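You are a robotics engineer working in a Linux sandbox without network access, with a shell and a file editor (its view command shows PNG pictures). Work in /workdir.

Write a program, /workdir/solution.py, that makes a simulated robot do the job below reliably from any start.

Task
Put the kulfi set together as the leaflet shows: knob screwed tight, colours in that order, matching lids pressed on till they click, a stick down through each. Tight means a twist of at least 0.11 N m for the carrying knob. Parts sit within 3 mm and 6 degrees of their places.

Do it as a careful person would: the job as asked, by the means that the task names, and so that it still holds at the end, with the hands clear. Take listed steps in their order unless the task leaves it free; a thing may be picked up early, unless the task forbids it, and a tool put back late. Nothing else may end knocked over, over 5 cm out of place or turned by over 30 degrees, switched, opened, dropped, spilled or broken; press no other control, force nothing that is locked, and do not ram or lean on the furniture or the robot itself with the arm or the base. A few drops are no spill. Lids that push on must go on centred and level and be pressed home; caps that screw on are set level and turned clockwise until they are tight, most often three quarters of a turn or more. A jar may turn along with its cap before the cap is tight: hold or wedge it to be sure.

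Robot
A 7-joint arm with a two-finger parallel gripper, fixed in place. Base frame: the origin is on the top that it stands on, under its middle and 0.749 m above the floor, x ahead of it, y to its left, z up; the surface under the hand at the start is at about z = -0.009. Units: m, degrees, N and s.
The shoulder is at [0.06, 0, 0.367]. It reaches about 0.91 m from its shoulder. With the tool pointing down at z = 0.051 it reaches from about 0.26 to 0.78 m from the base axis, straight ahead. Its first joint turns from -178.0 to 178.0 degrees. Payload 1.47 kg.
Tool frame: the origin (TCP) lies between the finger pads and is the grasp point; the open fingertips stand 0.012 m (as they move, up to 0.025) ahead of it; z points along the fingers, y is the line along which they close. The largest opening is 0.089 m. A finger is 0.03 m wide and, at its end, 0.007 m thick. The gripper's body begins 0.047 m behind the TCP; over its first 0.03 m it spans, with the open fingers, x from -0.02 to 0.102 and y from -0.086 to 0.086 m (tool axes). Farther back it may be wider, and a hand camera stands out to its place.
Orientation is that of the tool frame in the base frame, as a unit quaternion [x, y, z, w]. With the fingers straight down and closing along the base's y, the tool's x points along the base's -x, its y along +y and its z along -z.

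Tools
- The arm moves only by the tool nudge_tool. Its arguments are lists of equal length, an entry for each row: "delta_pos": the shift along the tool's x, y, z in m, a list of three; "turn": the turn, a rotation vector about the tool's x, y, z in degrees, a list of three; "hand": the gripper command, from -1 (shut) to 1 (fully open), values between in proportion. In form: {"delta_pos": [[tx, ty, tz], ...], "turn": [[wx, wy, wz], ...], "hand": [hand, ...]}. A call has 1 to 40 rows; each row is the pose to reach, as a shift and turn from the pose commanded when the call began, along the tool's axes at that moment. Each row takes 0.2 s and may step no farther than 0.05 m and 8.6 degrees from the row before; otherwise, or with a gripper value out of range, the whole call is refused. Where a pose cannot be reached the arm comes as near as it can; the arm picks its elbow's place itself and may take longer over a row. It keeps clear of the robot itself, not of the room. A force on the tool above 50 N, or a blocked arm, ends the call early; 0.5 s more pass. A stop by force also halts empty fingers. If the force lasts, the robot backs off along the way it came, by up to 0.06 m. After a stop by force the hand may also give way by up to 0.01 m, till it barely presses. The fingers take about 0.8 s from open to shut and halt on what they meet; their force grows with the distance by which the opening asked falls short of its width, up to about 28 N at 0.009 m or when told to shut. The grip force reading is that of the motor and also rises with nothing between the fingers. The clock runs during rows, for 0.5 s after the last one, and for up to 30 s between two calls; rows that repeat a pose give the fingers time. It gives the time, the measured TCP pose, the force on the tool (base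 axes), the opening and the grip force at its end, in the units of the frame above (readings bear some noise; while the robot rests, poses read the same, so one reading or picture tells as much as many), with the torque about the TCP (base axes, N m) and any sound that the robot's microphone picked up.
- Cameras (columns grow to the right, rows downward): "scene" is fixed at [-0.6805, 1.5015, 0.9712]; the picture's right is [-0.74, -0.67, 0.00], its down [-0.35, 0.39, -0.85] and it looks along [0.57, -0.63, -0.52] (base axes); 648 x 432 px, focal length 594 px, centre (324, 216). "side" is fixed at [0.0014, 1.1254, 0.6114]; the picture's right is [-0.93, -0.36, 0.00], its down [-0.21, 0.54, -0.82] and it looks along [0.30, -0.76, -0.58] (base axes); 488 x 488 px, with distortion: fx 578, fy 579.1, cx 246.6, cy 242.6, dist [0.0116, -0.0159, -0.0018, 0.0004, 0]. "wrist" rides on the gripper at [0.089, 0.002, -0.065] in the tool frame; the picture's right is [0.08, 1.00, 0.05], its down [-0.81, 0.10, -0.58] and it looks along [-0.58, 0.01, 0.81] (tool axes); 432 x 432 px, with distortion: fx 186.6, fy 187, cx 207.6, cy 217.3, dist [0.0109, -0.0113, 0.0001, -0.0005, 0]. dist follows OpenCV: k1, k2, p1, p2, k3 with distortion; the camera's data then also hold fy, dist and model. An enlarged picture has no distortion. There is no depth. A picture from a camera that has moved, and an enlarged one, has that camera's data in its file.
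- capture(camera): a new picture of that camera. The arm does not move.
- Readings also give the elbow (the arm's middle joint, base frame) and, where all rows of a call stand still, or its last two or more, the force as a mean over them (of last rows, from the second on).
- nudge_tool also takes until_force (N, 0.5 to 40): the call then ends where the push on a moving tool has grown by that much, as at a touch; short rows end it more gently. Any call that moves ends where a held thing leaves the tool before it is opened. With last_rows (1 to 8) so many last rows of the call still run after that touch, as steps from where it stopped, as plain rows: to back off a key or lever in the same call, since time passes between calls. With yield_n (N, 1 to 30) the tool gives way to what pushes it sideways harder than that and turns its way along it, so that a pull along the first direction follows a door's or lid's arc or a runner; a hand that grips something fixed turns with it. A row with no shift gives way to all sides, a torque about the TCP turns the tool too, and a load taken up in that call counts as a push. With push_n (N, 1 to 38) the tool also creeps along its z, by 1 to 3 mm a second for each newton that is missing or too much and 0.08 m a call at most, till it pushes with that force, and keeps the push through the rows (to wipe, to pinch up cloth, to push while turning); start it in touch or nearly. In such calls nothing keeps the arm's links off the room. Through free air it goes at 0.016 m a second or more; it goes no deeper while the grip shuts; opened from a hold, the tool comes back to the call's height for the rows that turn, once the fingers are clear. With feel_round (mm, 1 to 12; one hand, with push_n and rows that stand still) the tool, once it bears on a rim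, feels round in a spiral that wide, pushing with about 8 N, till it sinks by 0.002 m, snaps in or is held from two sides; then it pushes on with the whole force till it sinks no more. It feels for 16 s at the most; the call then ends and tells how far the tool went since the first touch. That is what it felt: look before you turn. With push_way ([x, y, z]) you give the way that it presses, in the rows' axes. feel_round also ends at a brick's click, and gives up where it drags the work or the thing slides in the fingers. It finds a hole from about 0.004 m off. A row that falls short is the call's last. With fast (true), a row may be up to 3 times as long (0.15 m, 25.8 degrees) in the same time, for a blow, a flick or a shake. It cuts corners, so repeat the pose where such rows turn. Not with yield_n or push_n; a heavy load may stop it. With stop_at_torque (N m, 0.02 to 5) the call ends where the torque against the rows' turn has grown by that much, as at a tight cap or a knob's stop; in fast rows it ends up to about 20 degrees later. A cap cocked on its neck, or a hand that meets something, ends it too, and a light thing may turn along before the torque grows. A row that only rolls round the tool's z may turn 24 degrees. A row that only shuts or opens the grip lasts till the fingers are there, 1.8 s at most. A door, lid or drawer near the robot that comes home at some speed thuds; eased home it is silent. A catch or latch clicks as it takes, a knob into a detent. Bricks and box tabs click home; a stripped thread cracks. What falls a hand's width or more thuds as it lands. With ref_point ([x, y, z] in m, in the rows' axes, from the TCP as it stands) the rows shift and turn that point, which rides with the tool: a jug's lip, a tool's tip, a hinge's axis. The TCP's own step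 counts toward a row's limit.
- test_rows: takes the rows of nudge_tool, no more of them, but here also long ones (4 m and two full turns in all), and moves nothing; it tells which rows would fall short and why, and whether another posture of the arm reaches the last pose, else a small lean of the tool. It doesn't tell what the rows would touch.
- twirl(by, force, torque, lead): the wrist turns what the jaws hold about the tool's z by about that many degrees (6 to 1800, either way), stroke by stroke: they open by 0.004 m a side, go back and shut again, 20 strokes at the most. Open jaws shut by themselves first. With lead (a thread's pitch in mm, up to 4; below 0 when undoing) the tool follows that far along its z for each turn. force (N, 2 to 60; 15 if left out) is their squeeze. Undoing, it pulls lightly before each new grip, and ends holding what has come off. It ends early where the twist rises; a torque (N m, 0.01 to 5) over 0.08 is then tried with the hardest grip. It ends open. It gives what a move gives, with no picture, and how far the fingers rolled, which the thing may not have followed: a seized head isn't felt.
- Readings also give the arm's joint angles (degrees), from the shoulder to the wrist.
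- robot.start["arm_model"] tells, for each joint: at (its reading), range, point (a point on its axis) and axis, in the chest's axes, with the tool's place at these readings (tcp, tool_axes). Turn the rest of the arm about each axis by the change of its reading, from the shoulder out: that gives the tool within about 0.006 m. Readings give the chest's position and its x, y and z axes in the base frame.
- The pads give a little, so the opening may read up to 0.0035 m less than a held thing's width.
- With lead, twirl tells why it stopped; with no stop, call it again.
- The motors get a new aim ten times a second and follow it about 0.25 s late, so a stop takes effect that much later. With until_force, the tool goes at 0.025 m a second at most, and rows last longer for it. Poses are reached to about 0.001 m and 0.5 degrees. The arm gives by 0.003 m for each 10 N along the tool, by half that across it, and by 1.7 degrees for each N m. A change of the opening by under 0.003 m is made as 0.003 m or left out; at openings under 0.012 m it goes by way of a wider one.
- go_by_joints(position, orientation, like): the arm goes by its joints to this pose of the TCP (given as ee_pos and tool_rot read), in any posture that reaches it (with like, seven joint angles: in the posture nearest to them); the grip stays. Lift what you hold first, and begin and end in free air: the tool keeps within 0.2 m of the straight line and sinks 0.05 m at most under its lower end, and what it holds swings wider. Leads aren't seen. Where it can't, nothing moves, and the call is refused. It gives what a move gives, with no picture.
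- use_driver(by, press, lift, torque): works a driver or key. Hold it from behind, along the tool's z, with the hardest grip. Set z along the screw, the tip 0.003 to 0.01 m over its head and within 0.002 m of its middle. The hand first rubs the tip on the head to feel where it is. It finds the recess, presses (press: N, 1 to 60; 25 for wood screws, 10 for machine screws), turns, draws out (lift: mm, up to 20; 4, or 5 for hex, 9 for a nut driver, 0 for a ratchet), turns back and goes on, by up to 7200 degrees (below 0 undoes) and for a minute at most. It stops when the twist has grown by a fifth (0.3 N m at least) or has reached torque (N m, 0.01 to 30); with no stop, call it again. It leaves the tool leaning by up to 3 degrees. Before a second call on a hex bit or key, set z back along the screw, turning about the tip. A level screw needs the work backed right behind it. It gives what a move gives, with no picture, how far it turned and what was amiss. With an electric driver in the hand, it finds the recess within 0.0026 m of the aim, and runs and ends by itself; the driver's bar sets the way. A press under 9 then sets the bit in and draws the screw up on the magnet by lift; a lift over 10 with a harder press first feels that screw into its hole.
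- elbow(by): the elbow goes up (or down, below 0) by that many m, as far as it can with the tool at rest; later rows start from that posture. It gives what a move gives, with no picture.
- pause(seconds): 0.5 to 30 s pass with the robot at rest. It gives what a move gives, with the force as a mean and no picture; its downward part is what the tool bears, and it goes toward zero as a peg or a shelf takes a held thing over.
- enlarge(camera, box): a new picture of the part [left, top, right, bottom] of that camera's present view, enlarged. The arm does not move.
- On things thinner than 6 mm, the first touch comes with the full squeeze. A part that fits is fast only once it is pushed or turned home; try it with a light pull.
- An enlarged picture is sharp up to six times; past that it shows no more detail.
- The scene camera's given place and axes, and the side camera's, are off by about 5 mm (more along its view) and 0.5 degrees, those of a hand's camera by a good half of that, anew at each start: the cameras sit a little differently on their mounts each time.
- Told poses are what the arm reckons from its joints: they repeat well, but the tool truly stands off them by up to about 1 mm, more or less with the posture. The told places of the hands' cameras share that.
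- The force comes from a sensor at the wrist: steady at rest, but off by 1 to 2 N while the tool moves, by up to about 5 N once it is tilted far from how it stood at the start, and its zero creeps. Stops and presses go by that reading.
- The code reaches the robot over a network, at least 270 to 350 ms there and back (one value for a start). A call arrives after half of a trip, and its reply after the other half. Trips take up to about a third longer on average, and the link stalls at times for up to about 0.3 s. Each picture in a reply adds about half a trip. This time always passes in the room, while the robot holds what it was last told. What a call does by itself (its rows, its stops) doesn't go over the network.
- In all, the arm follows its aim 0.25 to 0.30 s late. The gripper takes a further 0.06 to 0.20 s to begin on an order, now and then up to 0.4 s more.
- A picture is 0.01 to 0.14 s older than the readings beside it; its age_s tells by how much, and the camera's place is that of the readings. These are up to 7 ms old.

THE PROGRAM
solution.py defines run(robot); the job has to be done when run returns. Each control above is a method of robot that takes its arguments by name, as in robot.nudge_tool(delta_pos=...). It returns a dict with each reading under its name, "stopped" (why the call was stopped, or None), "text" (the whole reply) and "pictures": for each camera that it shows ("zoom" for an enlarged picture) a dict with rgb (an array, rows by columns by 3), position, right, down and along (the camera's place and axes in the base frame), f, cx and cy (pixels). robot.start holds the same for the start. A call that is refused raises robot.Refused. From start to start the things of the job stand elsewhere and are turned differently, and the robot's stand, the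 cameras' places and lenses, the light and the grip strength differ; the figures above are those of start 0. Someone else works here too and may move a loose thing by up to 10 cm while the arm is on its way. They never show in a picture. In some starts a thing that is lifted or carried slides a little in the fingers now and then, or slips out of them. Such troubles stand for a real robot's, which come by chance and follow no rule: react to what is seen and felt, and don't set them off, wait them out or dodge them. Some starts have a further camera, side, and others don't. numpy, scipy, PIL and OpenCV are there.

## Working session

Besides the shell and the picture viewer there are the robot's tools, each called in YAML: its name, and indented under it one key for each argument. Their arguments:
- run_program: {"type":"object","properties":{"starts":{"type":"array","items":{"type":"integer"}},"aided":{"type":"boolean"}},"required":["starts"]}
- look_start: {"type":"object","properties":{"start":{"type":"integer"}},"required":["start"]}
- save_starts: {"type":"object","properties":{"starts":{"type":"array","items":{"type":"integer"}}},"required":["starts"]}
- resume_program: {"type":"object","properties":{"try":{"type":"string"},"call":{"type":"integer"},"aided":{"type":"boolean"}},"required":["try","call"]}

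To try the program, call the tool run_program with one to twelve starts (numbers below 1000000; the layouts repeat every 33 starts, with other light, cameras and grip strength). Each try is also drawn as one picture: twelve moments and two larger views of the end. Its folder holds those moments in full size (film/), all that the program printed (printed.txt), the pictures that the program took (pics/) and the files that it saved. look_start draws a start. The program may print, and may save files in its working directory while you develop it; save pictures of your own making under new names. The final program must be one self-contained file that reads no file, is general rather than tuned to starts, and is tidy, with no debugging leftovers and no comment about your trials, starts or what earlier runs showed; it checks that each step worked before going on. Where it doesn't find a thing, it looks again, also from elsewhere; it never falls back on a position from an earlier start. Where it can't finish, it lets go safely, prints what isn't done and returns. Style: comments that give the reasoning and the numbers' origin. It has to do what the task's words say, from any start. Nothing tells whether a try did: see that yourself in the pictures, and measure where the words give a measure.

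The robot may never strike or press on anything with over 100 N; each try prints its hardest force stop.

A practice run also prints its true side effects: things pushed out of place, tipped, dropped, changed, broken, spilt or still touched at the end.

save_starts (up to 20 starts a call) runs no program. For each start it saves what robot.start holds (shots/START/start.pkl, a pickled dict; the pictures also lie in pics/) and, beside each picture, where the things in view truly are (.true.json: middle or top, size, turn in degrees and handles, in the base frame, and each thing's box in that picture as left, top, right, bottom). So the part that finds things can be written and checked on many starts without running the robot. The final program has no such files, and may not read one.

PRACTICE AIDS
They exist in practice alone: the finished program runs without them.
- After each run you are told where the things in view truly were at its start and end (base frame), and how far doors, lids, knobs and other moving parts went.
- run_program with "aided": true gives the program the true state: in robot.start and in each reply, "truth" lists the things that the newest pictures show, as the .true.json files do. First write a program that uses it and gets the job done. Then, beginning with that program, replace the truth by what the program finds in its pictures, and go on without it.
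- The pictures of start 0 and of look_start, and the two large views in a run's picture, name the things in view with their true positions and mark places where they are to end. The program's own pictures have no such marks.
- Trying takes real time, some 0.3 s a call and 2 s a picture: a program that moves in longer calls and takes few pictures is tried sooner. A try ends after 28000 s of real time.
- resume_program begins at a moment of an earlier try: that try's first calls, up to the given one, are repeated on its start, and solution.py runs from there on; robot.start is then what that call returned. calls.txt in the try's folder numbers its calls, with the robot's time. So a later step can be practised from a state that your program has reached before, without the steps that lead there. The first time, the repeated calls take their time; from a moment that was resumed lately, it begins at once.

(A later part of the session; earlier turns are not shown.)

```bash
cd /workdir; cat src/h_*.py
```

```text
# ------------------------------------------------------------------------------------------ job

SWEEP_STEP = 23
SWEEP = np.arange(-130, 101, SWEEP_STEP)    # bearings from the shoulder that take in the whole table
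TIGHT = 0.2             # N m: the task's 0.11, and as much again for the sensor's error
ATTEMPTS = 10           # at each step


class Job:
    """The leaflet's steps, one after the other."""

    def __init__(self, robot):
        self.arm = Arm(robot)
        self.camera = Camera(robot, self.arm)
        self.scene = self.planner = None
        self.route = None       # the way that the hand last came down, while it is down
        self.held = None        # the part in the fingers, in the tool frame
        self.origin = None      # the route by which it can be put back
        self.free_force = self.arm.force    # the force's reading with nothing in touch

    # ---- getting about

    def room(self, points):
        """How far points are within the space that is free for travelling."""
        if self.scene is None:      # the leaflet and the wall begin beyond this radius
            around = 0.47 - norm(level(points - SHOULDER))
        else:
            around = self.scene.room(points) - 0.03
        return np.min([around, robot_room(points) - 0.01, points[..., 2] - (CRUISE - 0.02)], axis=0)

    def outline(self):
        """Points on the hand and its load, in the tool frame."""
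        return np.concatenate([hand_corners(self.arm.gap)] + ([self.held.rim_points()[::6]] if self.held else []))

    def travel(self, joints):
        self.rise()
        self.arm.travel(joints, self.outline(), self.room)

    def approach(self, route):
        """Travel to a route's gate and come down to hover."""
        try:
            self.travel(route.joints)
            if not self.arm.reaches([route.hover, route.grip - 0.008 * UP], route.rot):
                raise Setback("the way down is out of reach")
            self.route = route
            self.arm.move(route.hover, step=0.02, still=2)
        except Setback as setback:
            if not isinstance(setback, Slipped):
                self.planner.failed.append(route)
            raise

    def hover(self):
        """Go back up to the height from which the hand looks."""
        arm, way = self.arm, self.route.hover - self.route.grip
        if arm.aim[2] < self.route.hover[2] - MM:
            arm.move(arm.aim + way * (self.route.hover[2] - arm.aim[2]) / way[2], step=0.012, still=2)

    def rise(self):
        """Go back up to cruising height by the way that the hand came."""
        if self.route and norm(self.arm.pos - self.route.gate) > 0.015:
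            self.hover()
            self.arm.move(self.route.gate, self.route.rot, step=0.025)
        self.route = None

    # ---- looking

    def go_to_look(self, pos, rot):
        """Go to the first of these poses that suits the arm; tells whether that worked."""
        self.rise()
        cost, joints = easiest(pos, rot)
        points = placed(self.outline(), pos, rot)
        tight = (self.room(points) if self.scene else points[..., 2] - (CRUISE - 0.02)).min(axis=-1) < 0
        cost += effort(self.arm.joints, joints) + 3 * abs(WRIST_SIDE) + (np.arange(len(pos)) + UNFIT * tight)[:, None]
        try:
            if cost.min() < UNFIT:
                self.travel(joints[np.unravel_index(cost.argmin(), cost.shape)])
                self.arm.rest()
        except Slipped:
            raise
        except Setback:
            return False
        return cost.min() < UNFIT

    def sweep(self, bearings, radii=(0.37,)):
        """Pictures of the table from high up, a near and a far one from each of these places."""
        views = []
        if heading(self.arm.pos - SHOULDER) > np.mean(bearings):
            bearings = bearings[::-1]
        for bearing, radius in itertools.product(bearings, radii):
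            # Held sideways, the camera sees from the robot's foot out to the arm's reach.
            rot = about("z", bearing) @ about("y", -10) @ tool_axes(90, 18)
            eyes = level(SHOULDER) + radius * toward(bearing) + np.outer([0.53, 0.49], UP)
            if self.go_to_look(eyes - rot @ self.camera.place, rot):
                for outward in (-9, 31):
                    views.append(self.camera.zoom(eyes[0] - about("z", bearing) @ about("y", -outward) @ UP, 0.45))
        if not views:
            raise Setback("the arm gets to no place from which to look")
        return views

    def circle(self, middle, radius):
        """Pictures of a place from all round, at two leans and several distances."""
        views = []
        for yaw, lean, distance in ((-130, 18, 0.36), (-75, 0, 0.26), (0, 0, 0.3), (75, 0, 0.26), (130, 18, 0.36)):
            rot = tool_axes(heading(middle - SHOULDER) + yaw, lean)
            places = [self.camera.standpoint(middle, rot, distance + more) for more in (0, 0.05, 0.1, 0.15)]
            if self.go_to_look(np.array(places), rot):
                views.append(self.camera.zoom(middle, radius))
        return views

    def study(self):
        """Find the stand, calibrate the camera on it, read the leaflet and find the parts."""
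        self.arm.move(level(self.arm.pos) + 0.42 * UP)      # well above the leaflet
        for offset in (0, 8, -8, 4):
            try:
                views = self.sweep(SWEEP + offset)
                stand = find_stand(views)
                stand, mount_error = calibrate(stand, self.circle(stand.point(45 * UP), 0.11))
                for view in views:
                    view.correct(mount_error)
                self.scene = Scene(stand, views)
            except Setback as setback:
                trouble = setback
            else:
                self.camera.mount_error = mount_error
                self.planner = Planner(self.scene, self.arm)
                self.scene.take_stock(views)
                return
        raise trouble

    def look_round(self, shape, attempt):
        """Find the stand and the loose parts again, and any of this shape that have fallen.  Each
        attempt looks from other places."""
        scene = self.scene
        bearings = SWEEP + wrap(9 * attempt, SWEEP_STEP)
        bearings = bearings[abs(bearings - heading(scene.stand.foot - SHOULDER)) < 110]
        views = self.sweep(bearings) if attempt < 3 else self.sweep(bearings, (0.33, 0.55))
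        scene.follow_stand(views, 0.12)
        close = self.circle(scene.stand.point(45 * UP), 0.11)
        if close:
            scene.follow_stand(close, 0.01)
        scene.take_stock(views + close)
        missing = scene.missing(shape, self.held)
        strays = scene.strays(shape, views + close, missing) if missing else []
        # It takes close views from the side to tell which way up a part lies, and at what slope.
        for _ in range(3):
            best = plainest(part for part in strays if missing[part.colour])
            close = best and self.circle(best.middle, 0.09)
            if close:
                part = plainest(fit_widely(part, close, 4, shift=2 * MM, turn=3, pivot=part.middle, reach=4 * MM)
                                for part in filter(best.same, strays))
                if part.match > SEEN - 0.05:
                    scene.admit([scene.coloured(part, close)], missing)
            strays = [part for part in strays if best and not best.same(part)]

    def close_up(self, thing, margin):
        """A picture of as much of a thing as stands out of what holds it."""
        points = thing.rim_points()
        points = points[thing.local(points)[:, 2] > thing.sunk]
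        return self.camera.zoom(points.mean(axis=0), norm(points - points.mean(axis=0)).max() + margin)

    def measure(self, thing):
        """A thing as a close picture shows it, with its plainest rim in the right place."""
        seen = fit_widely(thing, [self.close_up(thing, 0.02)], 4, shift=(1.5 * MM, 1.5 * MM, MM), turn=1,
                          pivot=thing.head, reach=4 * MM)
        if seen.match < GLIMPSED or norm(level(seen.head - thing.head)) > 5 * MM:
            raise Unseen(f"the {thing.name} is not where it should be")
        return seen

    def recheck(self, part):
        """A loose part as it shows from the hovering hand, which also notices new neighbours."""
        scene = self.scene
        if part.sunk == HOLE_DEPTH:
            scene.find_sticks([self.camera.zoom(scene.block.point(80 * UP), 0.1)], scene.block.foot, 0.15)
            seen = next(filter(part.same, scene.loose), None)
        else:
            view = self.camera.zoom(part.middle, 0.085)
            scene.forget(part)
            if part.tilt:       # its pose is known better than one picture tells it
                seen = fit(part, [view], (MM, MM, 0), (0, 0, 1), pivot=part.middle, reach=3 * MM)
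            else:
                seen = fit_widely(part, [view], 4, shift=3 * MM, reach=6 * MM)
                if seen.match < SEEN:       # it may stand askew on a tray's rim
                    seen = fit_widely(part, [view], 6, shift=3 * MM, turn=6, pivot=part.middle, reach=6 * MM)
            if seen.match > (GLIMPSED if part.tilt else SEEN):
                scene.loose.append(seen)
                for shape in (MOULD, LID):
                    scene.admit(scene.standing(shape, [view], part.foot, 0.13), Counter(list(HUES)))
        if seen not in scene.loose or norm(level(seen.middle - part.middle)) > 8 * MM:
            raise Unseen(f"the {part.name} is no longer where it was")
        return seen

    def measure_held(self):
        """See how the part sits in the fingers; tells whether that is about as it was gripped."""
        part = self.carried()
        if part.shape is STICK and not self.route.has_view:     # they hide a stick that they hold crosswise
            return True
        seen = (fit_held_stick if part.shape is STICK else fit_held)(part, self.close_up(part, 0.012), self.arm.rot)
        if seen.match > GLIMPSED:
            self.hold(seen)
        return seen.match > GLIMPSED

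    # ---- handling

    def hold(self, part):
        self.held = replace(part, sunk=BARE).moved(-self.arm.pos, self.arm.rot.T, self.arm.pos)

    def carried(self):
        """The held part in the base frame."""
        return self.held.moved(self.arm.pos, self.arm.rot)

    def pose_for(self, goal):
        """The TCP and tool axes that bring the held part to `goal`."""
        part = self.carried()
        turn = swing(part.axis, goal.axis)
        return goal.foot + turn @ (self.arm.pos - part.foot), turn @ self.arm.rot

    def straddle(self, part):
        """Come down round a part from hovering, with a last look before the fingers get to it."""
        arm, route = self.arm, self.route
        pos, rot = grip_pose(part, route.yaw, route.lean)
        if self.planner.room(pos, rot, part) < -MM:
            raise Setback(f"something now stands beside the {part.name}")
        arm.move(pos + 0.04 * unit(route.hover - route.grip), rot, step=0.02, still=2)
        self.measure(part)
        # Beside a lying stick the fingertips feel for the table.  Beside other lying parts they may come
        # down on something low, as long as they get past the waist.
        flat = part.lying and part.shape is STICK
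        if arm.feel(pos - flat * 3 * MM * UP, force=5, step=0.001 if part.lying else 0.005):
            tips = self.outline() @ arm.rot[2] + arm.pos[2]
            if not part.lying or tips.min() > max(part.waist[2] - 3 * MM, part.bottom + 3 * MM):
                self.planner.failed.append(route)
                raise Setback(f"the fingers met something on the way to the {part.name}")
            if flat:
                return part.moved(arm.pos - pos)
            arm.move(arm.aim + MM * UP)
        return part

    def close(self, part):
        arm = self.arm
        arm.set_gap(max(part.width - MM * HANDLING[part.shape].squeeze, 0))
        if not max(part.width - 4.2 * MM, 1.5 * MM) < arm.opening < part.width + 3 * MM:    # the pads give a little
            arm.set_gap(part.width + FINGER_ROOM)
            raise Setback(f"the fingers missed the {part.name}")
        arm.held_width = arm.opening
        self.hold(part)

    def let_go(self):
        part, self.held = self.held, None
        self.arm.set_gap(part.width + FINGER_ROOM)

    def choose(self, seat):
        """The route to a part that suits this seat, and the poses to which it can be taken so."""
        def rank(part):
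            # What has fallen on the stand is in the way.  Taking the nearest part frees the way to
            # the rest, and lying parts need the most room.
            return not self.scene.over_stand(part), part.lying, norm(part.foot - SHOULDER)

        def options():
            parts = sorted((part for part in self.scene.loose if part.name == seat.name), key=rank)
            yield from ((part, [seat]) for part in parts if part.shape is seat.shape)
            for part in parts:      # one that lies on its head or hemmed in has to be laid down anew
                for tilt in (*HANDLING[part.shape].righted, HANDLING[part.shape].fallen):
                    yield part, self.scene.free_poses(part, tilt)

        trouble = f"no {seat.name} is in sight"
        for part, goals in options():
            poses = [part]
            if part.lying and part.shape is STICK:      # its ends are alike
                poses.append(part.moved(0, part.rot @ about("x", 180) @ part.rot.T, part.middle))
            try:
                return self.planner.route(poses, LEANS if seat in goals and not part.lying else FALLEN_LEANS, goals=goals), goals
            except Setback as setback:
                trouble = setback
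        raise Unseen(trouble)

    def fetch(self, seat):
        """Pick up a part that suits this seat."""
        self.rise()
        route, goals = self.choose(seat)
        self.arm.set_gap(route.part.width + FINGER_ROOM)
        self.approach(route)
        part = self.straddle(self.recheck(route.part))
        self.close(part)
        self.scene.forget(part)
        self.origin = replace(route, part=part)
        if seat not in goals:
            self.origin = self.planner.route(goals, [route.lean], setting=True)
            self.put_back()
            raise Unseen(f"the {part.name} could only be laid down anew")
        if part.shape is not STICK and not part.tilt:
            self.scene.vacated.append(part.foot)

    def put_back(self):
        """Set the held part down on the table."""
        route = self.origin
        self.approach(route)
        self.measure_held()
        pos, rot = self.pose_for(route.part)
        self.arm.move(pos + route.hover - route.grip, rot)
        self.arm.feel(pos - 0.008 * UP)
        self.let_go()
        self.scene.loose.append(route.part)

    def lower(self, seat, offset):
        """Set the held part down on its seat, upright; tells whether it went in all the way."""
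        arm, entry = self.arm, seat.scale * MM * HANDLING[seat.shape].entry
        home, rot = self.pose_for(seat.moved(offset))
        arm.move(home + (entry + 0.015) * UP, rot, step=0.015)
        # Friction leaves the arm a little off its aim, and alike all the way down.
        arm.move(home + (entry + 0.005) * UP, step=0.004)
        home = home + level(arm.aim - arm.pos)
        met = entry > 0.02 and (arm.feel(home + (entry - 0.014) * UP) or arm.feel(home + 0.008 * UP, force=5, step=0.005))
        met = met or arm.feel(home - 0.008 * UP)
        # A knob on its stud's chamfer, or a mould on its socket's rim, stops 4 mm high.  A stick that is
        # through its lid finds the rest of the way.
        high = seat.foot[2] + (entry - 0.02 if seat.shape is STICK else 2.5 * MM)
        if self.carried().foot[2] > high and seat.shape is not STICK:
            self.measure_held()     # it may just have slid down in the fingers
        if met and self.carried().foot[2] < high:
            return True
        arm.move(level(arm.aim) + (home[2] + entry + 0.008) * UP, step=0.01)
        return False

    def set_down(self, stack):
        """Carry the held part to the top of a stack and seat it there."""
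        arm, shape = self.arm, self.held.shape
        handling = HANDLING[shape]
        lean = np.degrees(np.arctan2(self.held.axis[0], -self.held.axis[2]))
        self.approach(self.planner.route([seat_on(stack, shape)], [lean], setting=True))
        # Where a part stops high, it is looked at again, and then tried round about the aim.
        around = toward(np.array([180, 0, 120, 300, 240, 60]) + self.route.yaw)
        for offsets in ([0 * UP], [0 * UP, *around], [0 * UP, *(1.9 * around @ about("z", 30))]):
            self.hover()
            seat = seat_on(stack[:-1] + [self.measure(stack[-1])] if self.route.has_view else stack, shape)
            arm.feel(*self.pose_for(seat.moved(MM * (seat.scale * handling.entry + 20) * UP)), force=5, step=0.005)
            arm.rest()
            in_sight = self.measure_held()
            self.free_force = arm.force
            for offset in offsets:
                if self.lower(seat, 1.2 * MM * handling.play * offset):
                    return seat
            if not in_sight and shape is not STICK:
                raise Unseen(f"the {shape.name} sits askew in the fingers")
        self.planner.failed.append(self.route)
        raise Unseen(f"the {shape.name} does not go into its seat")

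    def press(self):
        """Press the held lid down till it snaps.  Push fits take up to 35 N."""
        arm = self.arm
        for _ in range(25):
            push = arm.force - self.free_force
            if "snap" in arm.heard or push[2] > 41:
                break
            # The arm yields sideways as it presses; following that force keeps the stand in place.
            arm.move(arm.aim - 1.5 * MM * UP + 0.15 * MM * level(push), still=2)
        arm.move(arm.aim + 0.3 * MM * push[2] * UP)
        if "snap" not in arm.heard:
            raise Setback("the lid did not snap")

    def screw(self, stack):
        """Turn the knob down by half turns, then tighten it."""
        arm, knob = self.arm, stack[-1]
        self.rise()
        arm.set_gap(knob.width + FINGER_ROOM)
        self.approach(self.planner.route([knob], [0], roll=-90))
        self.straddle(knob.moved(level(self.measure(knob).head - knob.head)))
        start = arm.aim_rot
        for _ in range(24):     # the thread has six turns of 1 mm
            slack = arm.moment[2]
            self.close(stack[-1])
            # Stops come late, so the turn is slow, lest the thread be strained.
            if arm.roll(180, step=4.6, advance=0.5 * MM, stop_at_torque=0.08):
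                for _ in range(8):
                    arm.roll(2, still=2)
                    if arm.moment[2] - slack > TIGHT:
                        return self.let_go()
            stack[-1] = stack[-1].moved(-0.5 * MM * UP)
            self.let_go()
            arm.roll(-angle_between(start[:, 0], arm.aim_rot[:, 0]))
        raise Setback("the knob does not get tight")

    def inspect(self, stack):
        """See that the part last fitted on a stack sits there, now that the hand has let go."""
        if not (self.route and self.route.has_view):
            self.approach(self.planner.route(stack[-1:], LEANS, setting=True))
        self.hover()
        try:
            self.measure(stack[-1])
        except Unseen:
            if stack[-1].shape in (MOULD, STICK):       # knob and lids are known to be fast
                stack.pop()
            raise

    def fit_part(self, stack, shape):
        """Fetch a part, fit it on the stack, and see that it sits there."""
        if stack[-1].shape is not shape:
            if not self.held:
                self.fetch(seat_on(stack, shape))
            self.arm.heard = ""
            seat = self.set_down(stack)
            if shape is LID:
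                self.press()
            self.let_go()
            stack.append(seat)
        if shape is KNOB:
            self.screw(stack)
        self.inspect(stack)

    def persist(self, stack, shape):
        """Carry out one step.  After a setback the part is gripped anew.  If something was not where
        it should be, or setbacks go on, everything is looked at again."""
        lost = False
        for attempt in range(ATTEMPTS):
            try:
                if self.held and self.origin.part.sunk != HOLE_DEPTH:       # the block's holes are too tight for that
                    self.put_back()
                if lost:
                    self.look_round(shape, attempt)
                    lost = False
                return self.fit_part(stack, shape)
            except Setback as setback:
                trouble, lost = setback, lost or isinstance(setback, Unseen) or attempt % 3 == 2
                if isinstance(setback, Slipped):
                    self.held = None
        raise trouble

    def steps(self):
        """The leaflet's steps as (stack, shape of the part that goes on it)."""
        centre, *rings = self.scene.stacks
        rings.sort(key=lambda stack: norm(stack[0].foot - SHOULDER))
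        by_step = sorted(rings, key=lambda stack: self.scene.step_colours.index(stack[0].colour))
        return ([(centre, KNOB)] + [(ring, MOULD) for ring in by_step]
                + [(ring, LID) for ring in rings[::-1]] + [(ring, STICK) for ring in rings])

    def withdraw(self):
        """Leave the hand empty and clear of everything."""
        with contextlib.suppress(Setback):
            if self.held:
                self.put_back()
        with contextlib.suppress(Setback):
            self.rise()


def run(robot):
    job, steps = Job(robot), []
    try:
        job.study()
        steps = job.steps()
        while steps:
            job.persist(*steps[0])
            steps.pop(0)
    except (Setback, robot.Refused) as trouble:
        left = Counter(shape.name for _, shape in steps)
        print(f"Stopped: {trouble}.  Not fitted:", ", ".join(f"{count} x {name}" for name, count in left.items()) or "all")
    job.withdraw()
```

```bash
cd /workdir; cat src/g_*.py src/d_*.py
```

```text
# ------------------------------------------------------------------------------------- planning

CRUISE = 0.21           # the hand and its load travel above this; the sticks reach 0.175 m
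TRAY_RIM = 0.016
FINGER_ROOM = 0.010     # the fingers open this much wider than the part
PAD_HALF = 0.015        # half a finger's width
YAWS = np.arange(-180.0, 180, 10)
FALLEN_YAWS = np.array([0.0, 25, -25, 180, 155, -155])      # about its axis; the table allows no more
LEANS = np.arange(-30.0, 21, 5)             # with more, the fingers hide the seat from the camera
FALLEN_LEANS = np.arange(-130.0, 131, 5)    # a lying part has to be taken across its axis


def hand_boxes(gap):
    """Boxes (box, axis, low or high) in the tool frame that hold the hand, from pictures of it."""
    g = gap / MM / 2
    # From and to, in mm: x, y, and the height over the fingertips.
    finger = [(-15, 15, g, g + 7.5, 0, 42), (-8, 8, g, g + 15, 11, 42), (-15, 15, g, g + 28, 42, 52),
              (-15, 15, g, g + 39, 52, 63), (-15, 15, g, g + 50, 63, 90)]
    body = [(-28, 28, -54, 54, 66, 100), (-39, 39, -54, 54, 100, 300), (-62, -36, -20, 20, 100, 150)]
    camera = [(70, 112, -14, 14, 76, 115), (35, 80, -14, 14, 105, 160)]
    boxes = MM * np.concatenate([finger, np.multiply(finger, (1, 1, -1, -1, 1, 1)), body, camera]).reshape(-1, 3, 2)
    boxes[:, 2] = finger_reach(gap) - boxes[:, 2]
    return np.sort(boxes)


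def hand_corners(gap):
    return np.array([corner for box in hand_boxes(gap) for corner in itertools.product(*box)])


def placed(points, pos, rot):
    """Points of the tool frame in the base frame, for one pose or many."""
    return pos[..., None, :] + points @ inverse(rot)


def hand_room(pos, rot, gap, points):
    """How far the hand stays from these points, up to 0.02 m."""
    boxes = hand_boxes(gap).astype(np.float32)
    corners = placed(hand_corners(gap), pos, rot).reshape(-1, 3)
    points = points[np.all((points > corners.min(axis=0) - 0.02) & (points < corners.max(axis=0) + 0.02), axis=-1)]
    local = ((points - pos[..., None, :]) @ rot).astype(np.float32)
    near = np.all((local > boxes[..., 0].min(axis=0) - 0.02) & (local < boxes[..., 1].max(axis=0) + 0.02), axis=-1)
    room, local = np.full(near.shape, 0.02), local[near]
    room[near] = np.min([np.maximum(low - local, local - high).max(axis=-1) for low, high in inverse(boxes)], axis=0)
    return room.min(axis=-1, initial=0.02)


def grip_pose(part, yaw, lean):
    """The TCP and tool axes at which the pads hold `part`, for one yaw and lean or many.

    The lean counts from the part's axis, and the yaw for a lying part from that axis's heading.
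    """
    handling, waist = HANDLING[part.shape], part.waist
    rot = swing(UP, part.axis) @ tool_axes(yaw + part.lying * heading(part.axis), lean)
    x, z = rot[..., 0], rot[..., 2]
    # The pads have to stay over a floor: what the part rests on, or 2 mm over a lid's top.  Where
    # there is little room, leaning pads take the waist so near their lower corners that they cover it.
    if part.shape is LID:
        normal, room = part.axis, MM * handling.depth
    else:
        normal, room = UP, waist[2] - part.bottom - ((part.width + FINGER_ROOM) / 2 + 0.007) * abs(rot[..., 2, 1:2])
    side, down = (x @ normal)[..., None], np.maximum(-z @ normal, 1e-3)[..., None]
    inset = np.minimum(PAD_HALF, room / 2 / np.maximum(abs(side), 1e-3))
    depth = np.minimum(MM * handling.depth, (room - inset * abs(side)) / down)
    return waist + np.sign(side) * (PAD_HALF - inset) * x + (depth - finger_reach(part.width)) * z, rot


@dataclass
class Route:
    """The hand's way down to a part or a seat."""
    part: Thing             # as it stands at the bottom
    grip: np.ndarray        # the TCP there,
    hover: np.ndarray       # where it looks from,
    gate: np.ndarray        # and at cruising height
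    rot: np.ndarray
    joints: np.ndarray      # at the gate
    yaw: float
    lean: float
    cost: float

    @property
    def has_view(self):
        return LEANS[0] - 3 < self.lean < LEANS[-1] + 3


class Routes:
    """The routes to one place, by yaw, lean and family of postures, and what each costs."""

    def __init__(self, planner, part, leans, setting):
        self.part, handling = part, HANDLING[part.shape]
        self.yaws, self.leans = FALLEN_YAWS if part.lying else YAWS, np.array(leans)
        grip, self.rot = grip_pose(part, self.yaws[:, None], self.leans)
        back = -self.rot[..., 2]
        if setting:     # from 65 mm over its mouth, the part leaves the seat in sight
            hover = grip + MM * (handling.entry + 65) * UP
        else:           # low parts are lifted along the fingers, which leads away from the plate
            hover = grip + MM * handling.lift * (back if part.lying or part.shape in (KNOB, LID) else UP)
        # At cruising height the arm reaches less far out.
        out = level(hover - SHOULDER)
        gate = hover + (np.clip(norm(out), 0, 0.66) - norm(out))[..., None] * unit(out)
        lowest = placed(hand_corners(part.width), 0 * grip, self.rot)[..., 2].min(axis=-1)
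        gate[..., 2] = np.maximum(CRUISE + np.maximum(norm(grip - part.foot), -lowest), hover[..., 2])
        self.places = np.array([grip, hover, gate])

        strains, joints = easiest(self.places, self.rot)
        self.joints = joints[2]
        self.cost = strains.max(axis=0) + effort(joints[:-1], joints[1:]).sum(axis=0) + 0.6 * abs(WRIST_SIDE)
        wrist = forward(np.nan_to_num(joints[:2]))[2][-1]       # its housing is 0.06 m in radius
        self.cost += UNFIT * ((wrist[..., 2] < 0.17) | (planner.scene.room(wrist) < 0.07)).any(axis=0)
        room = np.min([planner.room(grip + share * (hover - grip), self.rot, part) for share in (0, 0.4, 1)], axis=0)
        # Pads that lean by over 20 degrees would hold a lying stick by their very corners.
        tilt, limit = angle_between(back, UP), 105 if setting else 21 if part.lying and part.shape is STICK else 55
        self.cost += (4 * np.maximum(1 - room / 0.012, 0) ** 2 + tilt / 20 + UNFIT * ((room < 0) | (tilt > limit)))[..., None]
        for route in planner.failed:
            alike = (norm(grip - route.grip) < 0.02) & (angle_between(self.rot[..., 1], route.rot[:, 1]) < 22)
            self.cost[alike & (abs(self.leans - route.lean) < 25), family(route.joints)] += 3

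    def cheapest(self):
        yaw, lean, kin = np.unravel_index(self.cost.argmin(), self.cost.shape)
        return Route(self.part, *self.places[:, yaw, lean], self.rot[yaw, lean], self.joints[yaw, lean, kin],
                     self.yaws[yaw], self.leans[lean], self.cost.min())


class Planner:
    """Chooses how the hand comes at the parts."""

    def __init__(self, scene, arm):
        self.scene, self.arm = scene, arm
        self.failed = []        # routes that did not work; others are preferred to them

    def room(self, pos, rot, part):
        """How far the hand stays from everything but `part`, when it is opened for that part."""
        gap = part.width + FINGER_ROOM
        points = np.concatenate([self.scene.obstacles(part), ROBOT_EDGES])
        things = hand_room(pos, rot, gap, points[points[:, 2] > part.waist[2] - 3 * MM] if part.lying else points)
        corners = placed(hand_corners(gap), pos, rot)
        trays = corners[..., hand_corners(gap)[:, 2] < 0, 2] - self.scene.table - TRAY_RIM       # all but the tips
        return np.min([things, trays.min(axis=-1), self.scene.room(corners).min(axis=-1) - 0.01], axis=0)

    def route(self, poses, leans, setting=False, goals=None, roll=None):
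        """The easiest route to a part in any of these poses, or for `setting` it down so.

        A part keeps its lean in the fingers, so with `goals` the lean has to suit one of those poses
        too, and the wrist had best turn over before the part is taken.  With `roll`, the last joint
        is to stand near that angle.
        """
        options = [Routes(self, pose, leans, setting) for pose in poses]
        for routes in options:
            routes.cost += effort(self.arm.joints, routes.joints)
            if goals is not None:
                onward = np.full((len(leans), FAMILIES), UNFIT)
                for goal in goals:
                    onward = np.minimum(onward, Routes(self, goal, leans, True).cost.min(axis=0))
                routes.cost += (onward[:, None] + 3 * abs(WRIST_SIDE[:, None] - WRIST_SIDE)).min(axis=-1)
            if roll is not None:
                routes.cost += np.nan_to_num((routes.joints[..., 6] - roll) / 20) ** 2
        route = min((routes.cheapest() for routes in options), key=lambda route: route.cost)
        if route.cost >= UNFIT:
            raise Setback(f"the hand finds no way to the {route.part.name}")
        return route
# --------------------------------------------------------------------------------------- shapes

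WHOLE, NEAR, FAR = 0, 1, -1     # which part of a rim stands out, as seen from the eye
BARE = -np.inf


@dataclass(eq=False)
class Shape:
    """A kind of thing at scale 1, in mm from the middle of its foot."""
    name: str
    rims: list = ()         # level circles, the plainest first: middle, radius, the part that shows
    profile: list = ()      # its round body: radius and height, from the bottom up
    lines: list = ()        # straight edges: their two ends
    blanks: list = ()       # shapes that would show if its edges ran on where they should end

    def outline(self, eye):
        """Points on the edges that show from `eye`, and the edges' directions there."""
        points, tangents = [np.empty((0, 3))], [np.empty((0, 3))]
        for centre, radius, part in self.rims:
            spokes = toward(np.linspace(0, 360, int(10 * radius ** 0.5), endpoint=False))
            rim = centre + radius * spokes
            shows = part * dot(eye - rim, spokes) >= 0
            points.append(rim[shows])
            tangents.append(np.cross(UP, spokes[shows]))
        lines = [np.array(ends, float) for ends in self.lines]
        for (r0, z0), (r1, z1) in zip(self.profile, self.profile[1:]):
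            cosine = (r0 + (r1 - r0) * (eye[2] - z0) / max(z1 - z0, 1e-6)) / max(norm(level(eye)), 1e-6)
            if abs(cosine) < 1:
                for spoke in toward(heading(eye) + np.degrees(np.arccos(cosine)) * np.array([1, -1])):
                    lines.append((r0 * spoke + z0 * UP, r1 * spoke + z1 * UP))
        for a, b in lines:
            points.append(np.linspace(a, b, int(2 + 2 * norm(b - a) ** 0.5))[1:-1])
            tangents.append(np.broadcast_to(unit(b - a), points[-1].shape))
        points, tangents = np.concatenate(points), np.concatenate(tangents)
        shows = ~self.hides(points, eye)
        return points[shows], tangents[shows]

    def hides(self, points, eye):
        """Whether its body stands between these points on it and the eye."""
        rays = points + np.geomspace(1, 50, 12)[:, None, None] * unit(eye - points)
        radii, heights = np.transpose(self.profile or [(0, 0)])
        return (norm(level(rays)) < np.interp(rays[..., 2], heights, radii, 0, 0) - 0.05).any(axis=0)


@dataclass(eq=False)
class Thing:
    """A shape at a place."""
    shape: Shape
    foot: np.ndarray
    scale: float = 1.0
    rot: np.ndarray = field(default_factory=lambda: np.eye(3))
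    colour: str = ""
    sunk: float = BARE      # up to this height (mm) it is hidden in what holds it
    match: float = 0.0      # the share of its outline that the pictures bore out

    @property
    def name(self):
        return f"{self.colour} {self.shape.name}".strip()

    @property
    def axis(self):
        return self.rot[:, 2]

    @property
    def head(self):
        """The middle of its plainest rim."""
        return self.point(self.shape.rims[0][0])

    @property
    def middle(self):
        return self.rim_points().mean(axis=0)

    @property
    def bottom(self):
        return self.rim_points()[:, 2].min()

    @property
    def tilt(self):
        return angle_between(self.axis, UP)

    @property
    def lying(self):
        return self.tilt > 25

    @property
    def waist(self):
        return self.point(HANDLING[self.shape].waist * UP)

    @property
    def width(self):
        return self.scale * MM * HANDLING[self.shape].width

    def same(self, other):
        """Whether two sightings are of one part; two parts of a kind are never this close."""
        return other.shape.name == self.shape.name and norm(other.middle - self.middle) < 0.02

    def point(self, local):
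        return self.foot + self.scale * MM * np.asarray(local) @ self.rot.T

    def local(self, point):
        return (point - self.foot) @ self.rot / (self.scale * MM)

    def moved(self, shift, rot=np.eye(3), pivot=np.zeros(3)):
        return replace(self, foot=pivot + shift + rot @ (self.foot - pivot), rot=rot @ self.rot)

    def outline(self, view):
        points, tangents = self.shape.outline(self.local(view.eye))
        return points[points[:, 2] > self.sunk], tangents[points[:, 2] > self.sunk]

    def rim_points(self):
        spokes = toward(np.arange(0, 360, 15))
        circles = [rim[:2] for rim in self.shape.rims] + [(z * UP, radius) for radius, z in self.shape.profile[1:-1]]
        return self.point(np.concatenate([centre + radius * spokes for centre, radius in circles]))


# All measures were taken from close views.  The set comes in sizes some percent apart, all of its
# parts alike, so one scale is found from the stand.
RINGS = 64.3 * toward(np.arange(0, 360, 60))
RING = Shape("ring", [(65.8 * UP, 24.5, WHOLE), (65.8 * UP, 20.9, FAR), (62.3 * UP, 19.6, FAR), (64.3 * UP, 19.6, NEAR)])
STAND = Shape("stand", [(7.5 * UP, 89.5, WHOLE), (111.7 * UP, 6.8, WHOLE), (123.8 * UP, 2.4, FAR)]
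              + [(ring + centre, radius, part) for ring in RINGS for centre, radius, part in RING.rims],
              [(6.8, 70), (6.8, 111.7)])
KNOB = Shape("knob", [(31.6 * UP, 15.6, WHOLE), (35.8 * UP, 11.75, WHOLE), (18.6 * UP, 15.6, WHOLE), (0 * UP, 8.9, WHOLE)],
             [(8.9, 0), (8.9, 13), (15.6, 18.6), (15.6, 31.6), (11.75, 35.8)])
MOULD = Shape("mould", [(98 * UP, 20.1, WHOLE), (96.7 * UP, 22, FAR), (0 * UP, 12.9, WHOLE)],
              [(12.9, 0), (22, 88.5), (22, 96.7)])
LID = Shape("lid", [(11 * UP, 25.45, WHOLE), (0 * UP, 25.45, WHOLE), (22.5 * UP, 7, WHOLE), (22.5 * UP, 5.45, WHOLE)],
            [(25.45, 0), (25.45, 11), (7, 11), (7, 22.5)])
STICK = Shape("stick", [(151 * UP, 1.9, WHOLE), (0 * UP, 1.9, WHOLE)], [(2.4, z) for z in np.linspace(1.5, 149.5, 7)],
              blanks=[Shape("", profile=[(2.4, z), (2.4, z + 25)]) for z in (-25, 151)])
# A knob or lid that has fallen on its head looks different and is gripped differently.
UPTURNED = {
    KNOB: Shape("knob", [(17.2 * UP, 15.6, WHOLE), (4.2 * UP, 15.6, WHOLE), (35.8 * UP, 8.9, WHOLE)],
                [(radius, 35.8 - z) for radius, z in KNOB.profile[::-1]]),
    LID: Shape("lid", [(22.5 * UP, 25.45, WHOLE), (22.5 * UP, 22.5, WHOLE), (11.5 * UP, 25.45, WHOLE), (15.1 * UP, 3.3, WHOLE)],
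               [(7, 0), (7, 11.5), (25.45, 11.5), (25.45, 15.1)])}

HOLES = np.array([(x, y, 34) for x in (0, -45.3, 45.3) for y in (-17.1, 17.1)])
HOLE_DEPTH = 30
BLOCK_TOP = [(-59.2, -31.1, 34), (59.2, -31.1, 34), (59.2, 31.1, 34), (-59.2, 31.1, 34)]
BLOCK = Shape("block", [(hole, 3.6, NEAR) for hole in HOLES], lines=list(zip(BLOCK_TOP, np.roll(BLOCK_TOP, 1, axis=0))))

# The leaflet: x runs to the reader's right and y up the sheet, which leans back.
LEAFLET_SLOPE = about("x", 60)
LEAFLET_ROWS = (3, 11, 98, 186, 273, 305)
LEAFLET = Shape("leaflet", lines=[((-200, y, 0), (200, y, 0)) for y in LEAFLET_ROWS]
                + [((x, 11, 0), (x, 273, 0)) for x in (-210, -201, -67, 67, 201, 210)])
BLANK_PAPER = [(x, y, 0) for x in (-85, -50, 50, 85) for y in (45, 135, 235)]
STEP_MOULDS = [[(118, 240, 0), (151, 227, 0)], [(-153, 144, 0), (-116, 153, 0)], [(1, 154, 0), (-1, 132, 0)]]
FROM_ABOVE = (135, 48, 0) + 25 * toward(np.arange(0, 360, 60))


@dataclass
class Handling:
    """How a part is gripped and where it goes, in mm."""
    waist: float        # the height at which the pads bear on it
    width: float        # its width there
    depth: float        # how far the fingertips go past that
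    squeeze: float = 10     # how far under that width the fingers are told to go
    lift: float = 70        # how high the hand hovers over it, and lifts it straight
    seat: float = 0     # its foot's height over the foot of what carries it
    entry: float = 0    # how deep it goes into or over that
    play: float = 0     # how far off the middle it still goes in
    fallen: float = 0   # the tilt at which it comes to rest after a fall, in degrees
    righted: tuple = ()     # tilts from which it settles more nearly the right way up


# The thin moulds and a lid's skirt get about 15 N; the other parts are solid where they are gripped.
HANDLING = {
    KNOB: Handling(waist=25, width=31.2, depth=12, lift=75, seat=117.7, entry=6.1, play=0.8, fallen=71),
    MOULD: Handling(waist=92, width=44, depth=12, squeeze=5.5, lift=115, seat=8, entry=58, play=2, fallen=84, righted=(0,)),
    LID: Handling(waist=18, width=14.2, depth=5, seat=91.3, entry=6.7, play=1.5),
    STICK: Handling(waist=134, width=4.8, depth=6, seat=-87, entry=110, play=2.5, fallen=90),
    UPTURNED[KNOB]: Handling(waist=11, width=31.2, depth=8, righted=(90, 80)),
    UPTURNED[LID]: Handling(waist=17, width=50.9, depth=8, squeeze=5.5, fallen=32, righted=(125, 120, 115))}


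def seat_on(stack, shape):
    """A part of this shape as it sits when it has just been set on the stack.

    A stack is the stand or a ring, with the colour that it takes, and then the parts fitted on it.
    """
    handling, carrier = HANDLING[shape], stack[-1]
    foot = carrier.point((handling.seat + handling.entry) * UP) - carrier.scale * MM * handling.entry * UP
    return Thing(shape, foot, carrier.scale, colour="" if shape is STICK else stack[0].colour,
                 sunk=handling.entry if shape in (MOULD, STICK) else BARE)


NEXT_PART = {STAND: KNOB, RING: MOULD, MOULD: LID, LID: STICK}
```

```bash
cd /workdir/dev; cat tumble_tail.py; cat chaos_tail.py; cat debug_tail.py; cat ed.py; cat lg.sh
```

```text
# ======== chaos: drop tilted parts on purpose
_rng = np.random.default_rng()
_DONE = set()
_sd = Job.set_down
def _set_down(s, stack):
    shape = s.held.shape; key = (id(stack), shape)
    if key in _DONE or _rng.random() > {KNOB: 1, MOULD: 0.5, LID: 1, STICK: 0.5}[shape]:
        _DONE.add(key); return _sd(s, stack)
    _DONE.add(key); arm = s.arm; origin = s.origin.part.foot
    s.rise()
    for _ in range(30):
        p = level(origin + _rng.uniform(0, 0.6) * (stack[0].foot - origin)) + 0.25 * UP
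        sign = 1 if s.origin.lean < 0 else -1
        rot = tool_axes(_rng.uniform(0, 360), sign * _rng.uniform(*((95, 120) if shape in (KNOB, LID) else (0, 20))))
        cost, q = easiest(np.array([p + 0.08 * UP, p - 0.1 * UP]), rot); k = cost.max(axis=0).argmin()
        limbs = forward(q[1, k])[2]
        if cost[:, k].max() < UNFIT and k == 0 and limbs[..., 2].min() > 0.13 and s.scene.room(limbs).min() > 0.1 and robot_room(limbs).min() > 0.08 and s.planner.room(p - 0.1 * UP, rot, s.held) > 0.01 \
           and norm(s.scene.obstacles(s.held) - limbs[-1]).min() > 0.09:
            s.travel(q[0, k]); arm.move(p - 0.1 * UP); break
    else: return _sd(s, stack)
    print('DROP', shape.name)
    gap = arm.gap
    arm.set_gap(s.held.width + 0.02); arm.rest(); arm.held_width = None; arm.move(p + 0.08 * UP)
    raise Slipped('dropped')
Job.set_down = _set_down
_ps = Job.persist
def _persist(s, stack, shape):
    if NEXT_PART.get(stack[-1].shape) is not shape and stack[-1].shape is not shape: return
    try: _ps(s, stack, shape)
    except Setback as e:
        print('FAILED', shape.name, e)
        if s.held: raise
Job.persist = _persist
_steps = Job.steps
def _few(s):
    steps = _steps(s); some = [k for k, _ in steps[:3]]
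    return [(k, sh) for k, sh in steps if any(k is o for o in some)]
Job.steps = _few
ATTEMPTS = 6
def _si(s, *a):
    Exception.__init__(s, *a); log('SETBACK', type(s).__name__, *a)
Setback.__init__ = _si


# ======== chaos: drop one part of each kind on purpose
_rng = np.random.default_rng()
_DROP = {KNOB: int(_rng.integers(0, 2)), MOULD: int(_rng.integers(0, 6)), LID: int(_rng.integers(0, 5)), STICK: int(_rng.integers(0, 4))}
_sd = Job.set_down
def _set_down(s, stack):
    shape = s.held.shape; _DROP[shape] -= 1
    if _DROP[shape] != -1: return _sd(s, stack)
    arm = s.arm; phase = _rng.choice(['low', 'low', 'hover', 'mid', 'seat'])
    if phase == 'low': arm.move(arm.aim + (_rng.uniform(0.01, 0.05) + 0.02 * (shape is STICK)) * unit(s.route.hover - s.route.grip), step=0.012)
    elif phase == 'hover': s.hover()
    else:
        route = s.planner.route([seat_on(stack, shape)], [s.route.lean], setting=True)
        if phase == 'mid' and family(route.joints) == family(arm.joints):
            s.rise(); s.travel((route.joints + arm.joints) / 2)
        else: s.approach(route)
    print('DROP', shape.name, phase, np.round(s.carried().foot * 1000))
    gap, width = arm.gap, arm.held_width
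    arm.set_gap(s.held.width + 0.008); arm.rest(); arm.gap = gap; arm.held_width = None
    raise Slipped('dropped')
Job.set_down = _set_down
_ps = Job.persist
def _persist(s, stack, shape):
    if NEXT_PART.get(stack[-1].shape) is not shape and stack[-1].shape is not shape: return
    try: _ps(s, stack, shape)
    except Setback as e:
        print('FAILED', shape.name, e)
        if s.held: raise
Job.persist = _persist
ATTEMPTS = 5
def _si(s, *a):
    Exception.__init__(s, *a); log('SETBACK', type(s).__name__, *a)
Setback.__init__ = _si


# ======== debug
import time as _time, pickle as _pickle, traceback as _tb, os as _os
np.set_printoptions(precision=1, suppress=True, linewidth=200)
_LOG = open('log.txt', 'w'); _REC = []; _S = {'n': 0, 't': 0, 't0': _time.time()}
def log(*a): print(f"[{_S['n']} {_S['t']:.0f}s]", *a, file=_LOG, flush=True)
class _Spy:
    def __init__(s, r): s.r = r; s.start = r.start; s.Refused = r.Refused
    def __getattr__(s, k):
        def f(**kw):
            try: R = getattr(s.r, k)(**kw)
            except s.r.Refused as e: log('REFUSED', k, e, np.round(kw.get('like', 0))); raise
            _S['n'] += 1; _S['t'] = R.get('t', _S['t'])
            if R.get('heard'): log('heard', R['heard'], R['ee_pos'], R['finger_gap'])
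            if R.get('stopped') and 'asked' not in R['stopped'] or 'out of reach' in R['text'] or 'fall short' in R['text']: log('TEXT', k, R['ee_pos'], R['finger_gap'], R['force'], R['text'].split('chest axes')[-1].split('\n', 1)[-1][:400].replace('\n', ' | '))
            return R
        return f
def _show(t): return f"{t.name}{'~' * (t.shape in UPTURNED.values())} {t.foot*1000} tilt {angle_between(t.axis, UP):.1f} m {t.match:.2f}"
def _wrap(cls, name, after=None, before=None):
    g = getattr(cls, name)
    def f(s, *a, **k):
        if before: log(name + '>', before(s, *a, **k))
        r = g(s, *a, **k)
        if after: log(name, after(s, r, *a, **k))
        return r
    setattr(cls, name, f)
def _pic(v): return dict(rgb=v.rgb, f=v.focal, cx=v.centre[0]+.5, cy=v.centre[1]+.5, position=v.told_eye, right=v.told_axes[:,0], down=v.told_axes[:,1], along=v.told_axes[:,2], mount=v.mount_error)
def _th(t): return dict(vars(t), shape=t.shape.name + '~' * (t.shape in UPTURNED.values()))
_fw = fit_widely
def fit_widely(guess, views, tries, **k):
    r = _fw(guess, views, tries, **k); who = _tb.extract_stack()[-2].name
    who = [f.name for f in _tb.extract_stack()[:-1] if f.name[0] != '<' and f.name != 'plainest'][-1]
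    if who == 'measure': who += '_' + _tb.extract_stack()[-3].name
    if who not in ('sight_stand', 'strays'):
        ax = k.get('axes', _S['job'].arm.rot)
        log(f'  #{len(_REC)}', who, _show(r), 'd(tool)', (r.head - guess.head) @ ax * 1000, 'turn', rotation_vector(r.rot @ guess.rot.T) @ ax)
        _REC.append(dict(who=who, guess=_th(guess), seen=_th(r), view=_pic(views[0]), k=k, pos=_S['job'].arm.pos, rot=_S['job'].arm.rot, gap=_S['job'].arm.opening))
    return r
_fs = fit_held_stick
def fit_held_stick(guess, view, rot):
    r = _fs(guess, view, rot)
    log(f'  #{len(_REC)}', 'heldstick', _show(r), 'dfoot(tool)', (r.foot - guess.foot) @ rot * 1000, 'turn', rotation_vector(r.rot @ guess.rot.T) @ rot)
    _REC.append(dict(who='heldstick', guess=_th(guess), seen=_th(r), view=_pic(view), k={}, pos=_S['job'].arm.pos, rot=rot, gap=_S['job'].arm.opening))
    return r
_wrap(Job, 'study', lambda s, r: f"{_show(s.scene.stand)} s {s.scene.scale:.3f} mount {s.camera.mount_error*[1000,1000,1000,10,10,10]} {s.scene.step_colours}")
_wrap(Scene, 'take_stock', lambda s, r, v, held=None: _REC.append(dict(who='stock', views=[_pic(x) for x in v], stacks=[[_th(t) for t in k] for k in s.stacks], white=s.white, leaflet=_th(s.leaflet))) or f'#{len(_REC)-1}' + ''.join('\n      ' + _show(t) for t in s.loose))
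_wrap(Scene, 'follow_stand', lambda s, r, v, h: _show(s.stand) + f' yaw {heading(s.stand.rot[:,0]):.1f}')
_wrap(Job, 'approach', lambda s, r, R: f"at {s.arm.joints.round()}", lambda s, R: f"grip {R.grip*1000} yaw {wrap(R.yaw-heading(R.grip-SHOULDER)):.0f} lean {R.lean:.0f} q {R.joints.round()}")
_wrap(Job, 'recheck', lambda s, r, p: _show(r))
_wrap(Job, 'look_round', lambda s, r, sh, a: str([len(k) for k in s.scene.stacks]) + ''.join('\n      * ' + _show(t) for t in s.scene.loose if t.shape is sh))
_wrap(Job, 'put_back', lambda s, r: f'{s.arm.pos*1000}')
_wrap(Job, 'close', lambda s, r, p: f"opening {s.arm.opening*1000:.1f} of {p.scale*HANDLING[p.shape].width:.1f} held {s.held.foot*1000} F {s.arm.force} q {s.arm.joints.round()}")
_wrap(Job, 'lower', lambda s, r, seat, o: f"{r} off {o*1000} foot-seat {(s.carried().foot-seat.foot)*1000} F {s.arm.force-s.free_force} q {s.arm.joints.round()}")
_wrap(Job, 'press', lambda s, r: f"{r} F {s.arm.force-s.free_force} max {_S.pop('F', 0)}", lambda s: _S.pop('F', 0) is None or '')
_wrap(Job, 'screw', lambda s, r, k: f"{r} M {_S['M']*100} F {s.arm.force} z {s.arm.pos*1000}")
_wrap(Job, 'persist', None, lambda s, k, sh: f"======== {k[0].colour} {sh.name} r {norm(level(k[0].foot-SHOULDER)):.3f} real {_time.time()-_S['t0']:.0f}")
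_rd = Arm.read
def _read(s, R):
    _rd(s, R)
    if norm(s.force) > norm(_S.get('F', np.zeros(3))): _S['F'] = s.force
    if s.moment[2] > _S.get('M', np.zeros(3))[2]: _S['M'] = s.moment
Arm.read = _read
def _si(s, *a):
    Exception.__init__(s, *a); log('SETBACK', type(s).__name__, *a); _print(_S['n'], *a)
Setback.__init__ = _si
_ji = Job.__init__
def _init(s, r): _S['job'] = s; _ji(s, r)
Job.__init__ = _init
_run = run; _print = print
def print(*a, **k):
    _print(*a, **k)
    if 'file' not in k: log('PRINT', *a)
def run(robot):
    try: _run(_Spy(robot))
    except Exception: log(_tb.format_exc()); _print(_tb.format_exc()[-200:])
    finally: _pickle.dump(_REC, open('rec.pkl', 'wb')); log('end real', _time.time() - _S['t0'])
import glob
def ed(prefix, old, new):
    f = glob.glob(f'/workdir/src/{prefix}_*.py')[0] if len(prefix) == 1 else prefix
    s = open(f).read(); assert s.count(old) == 1, (f, s.count(old), old[:80]); open(f, 'w').write(s.replace(old, new))
#!/bin/bash
grep -E "SETBACK|PRINT|^      \*|put_back|look_round [a-z]|persist|take_stock" ../runs/$1/log.txt | sed -e 's/ d(tool).*//' -e 's/SETBACK [A-Za-z]* //' -e 's/ real.*//' -e 's/^\[[0-9]* [0-9]*s\]//' | tr -s ' ' | tr '\n' ';' | sed 's/persist> =*/\n/g'; echo
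```

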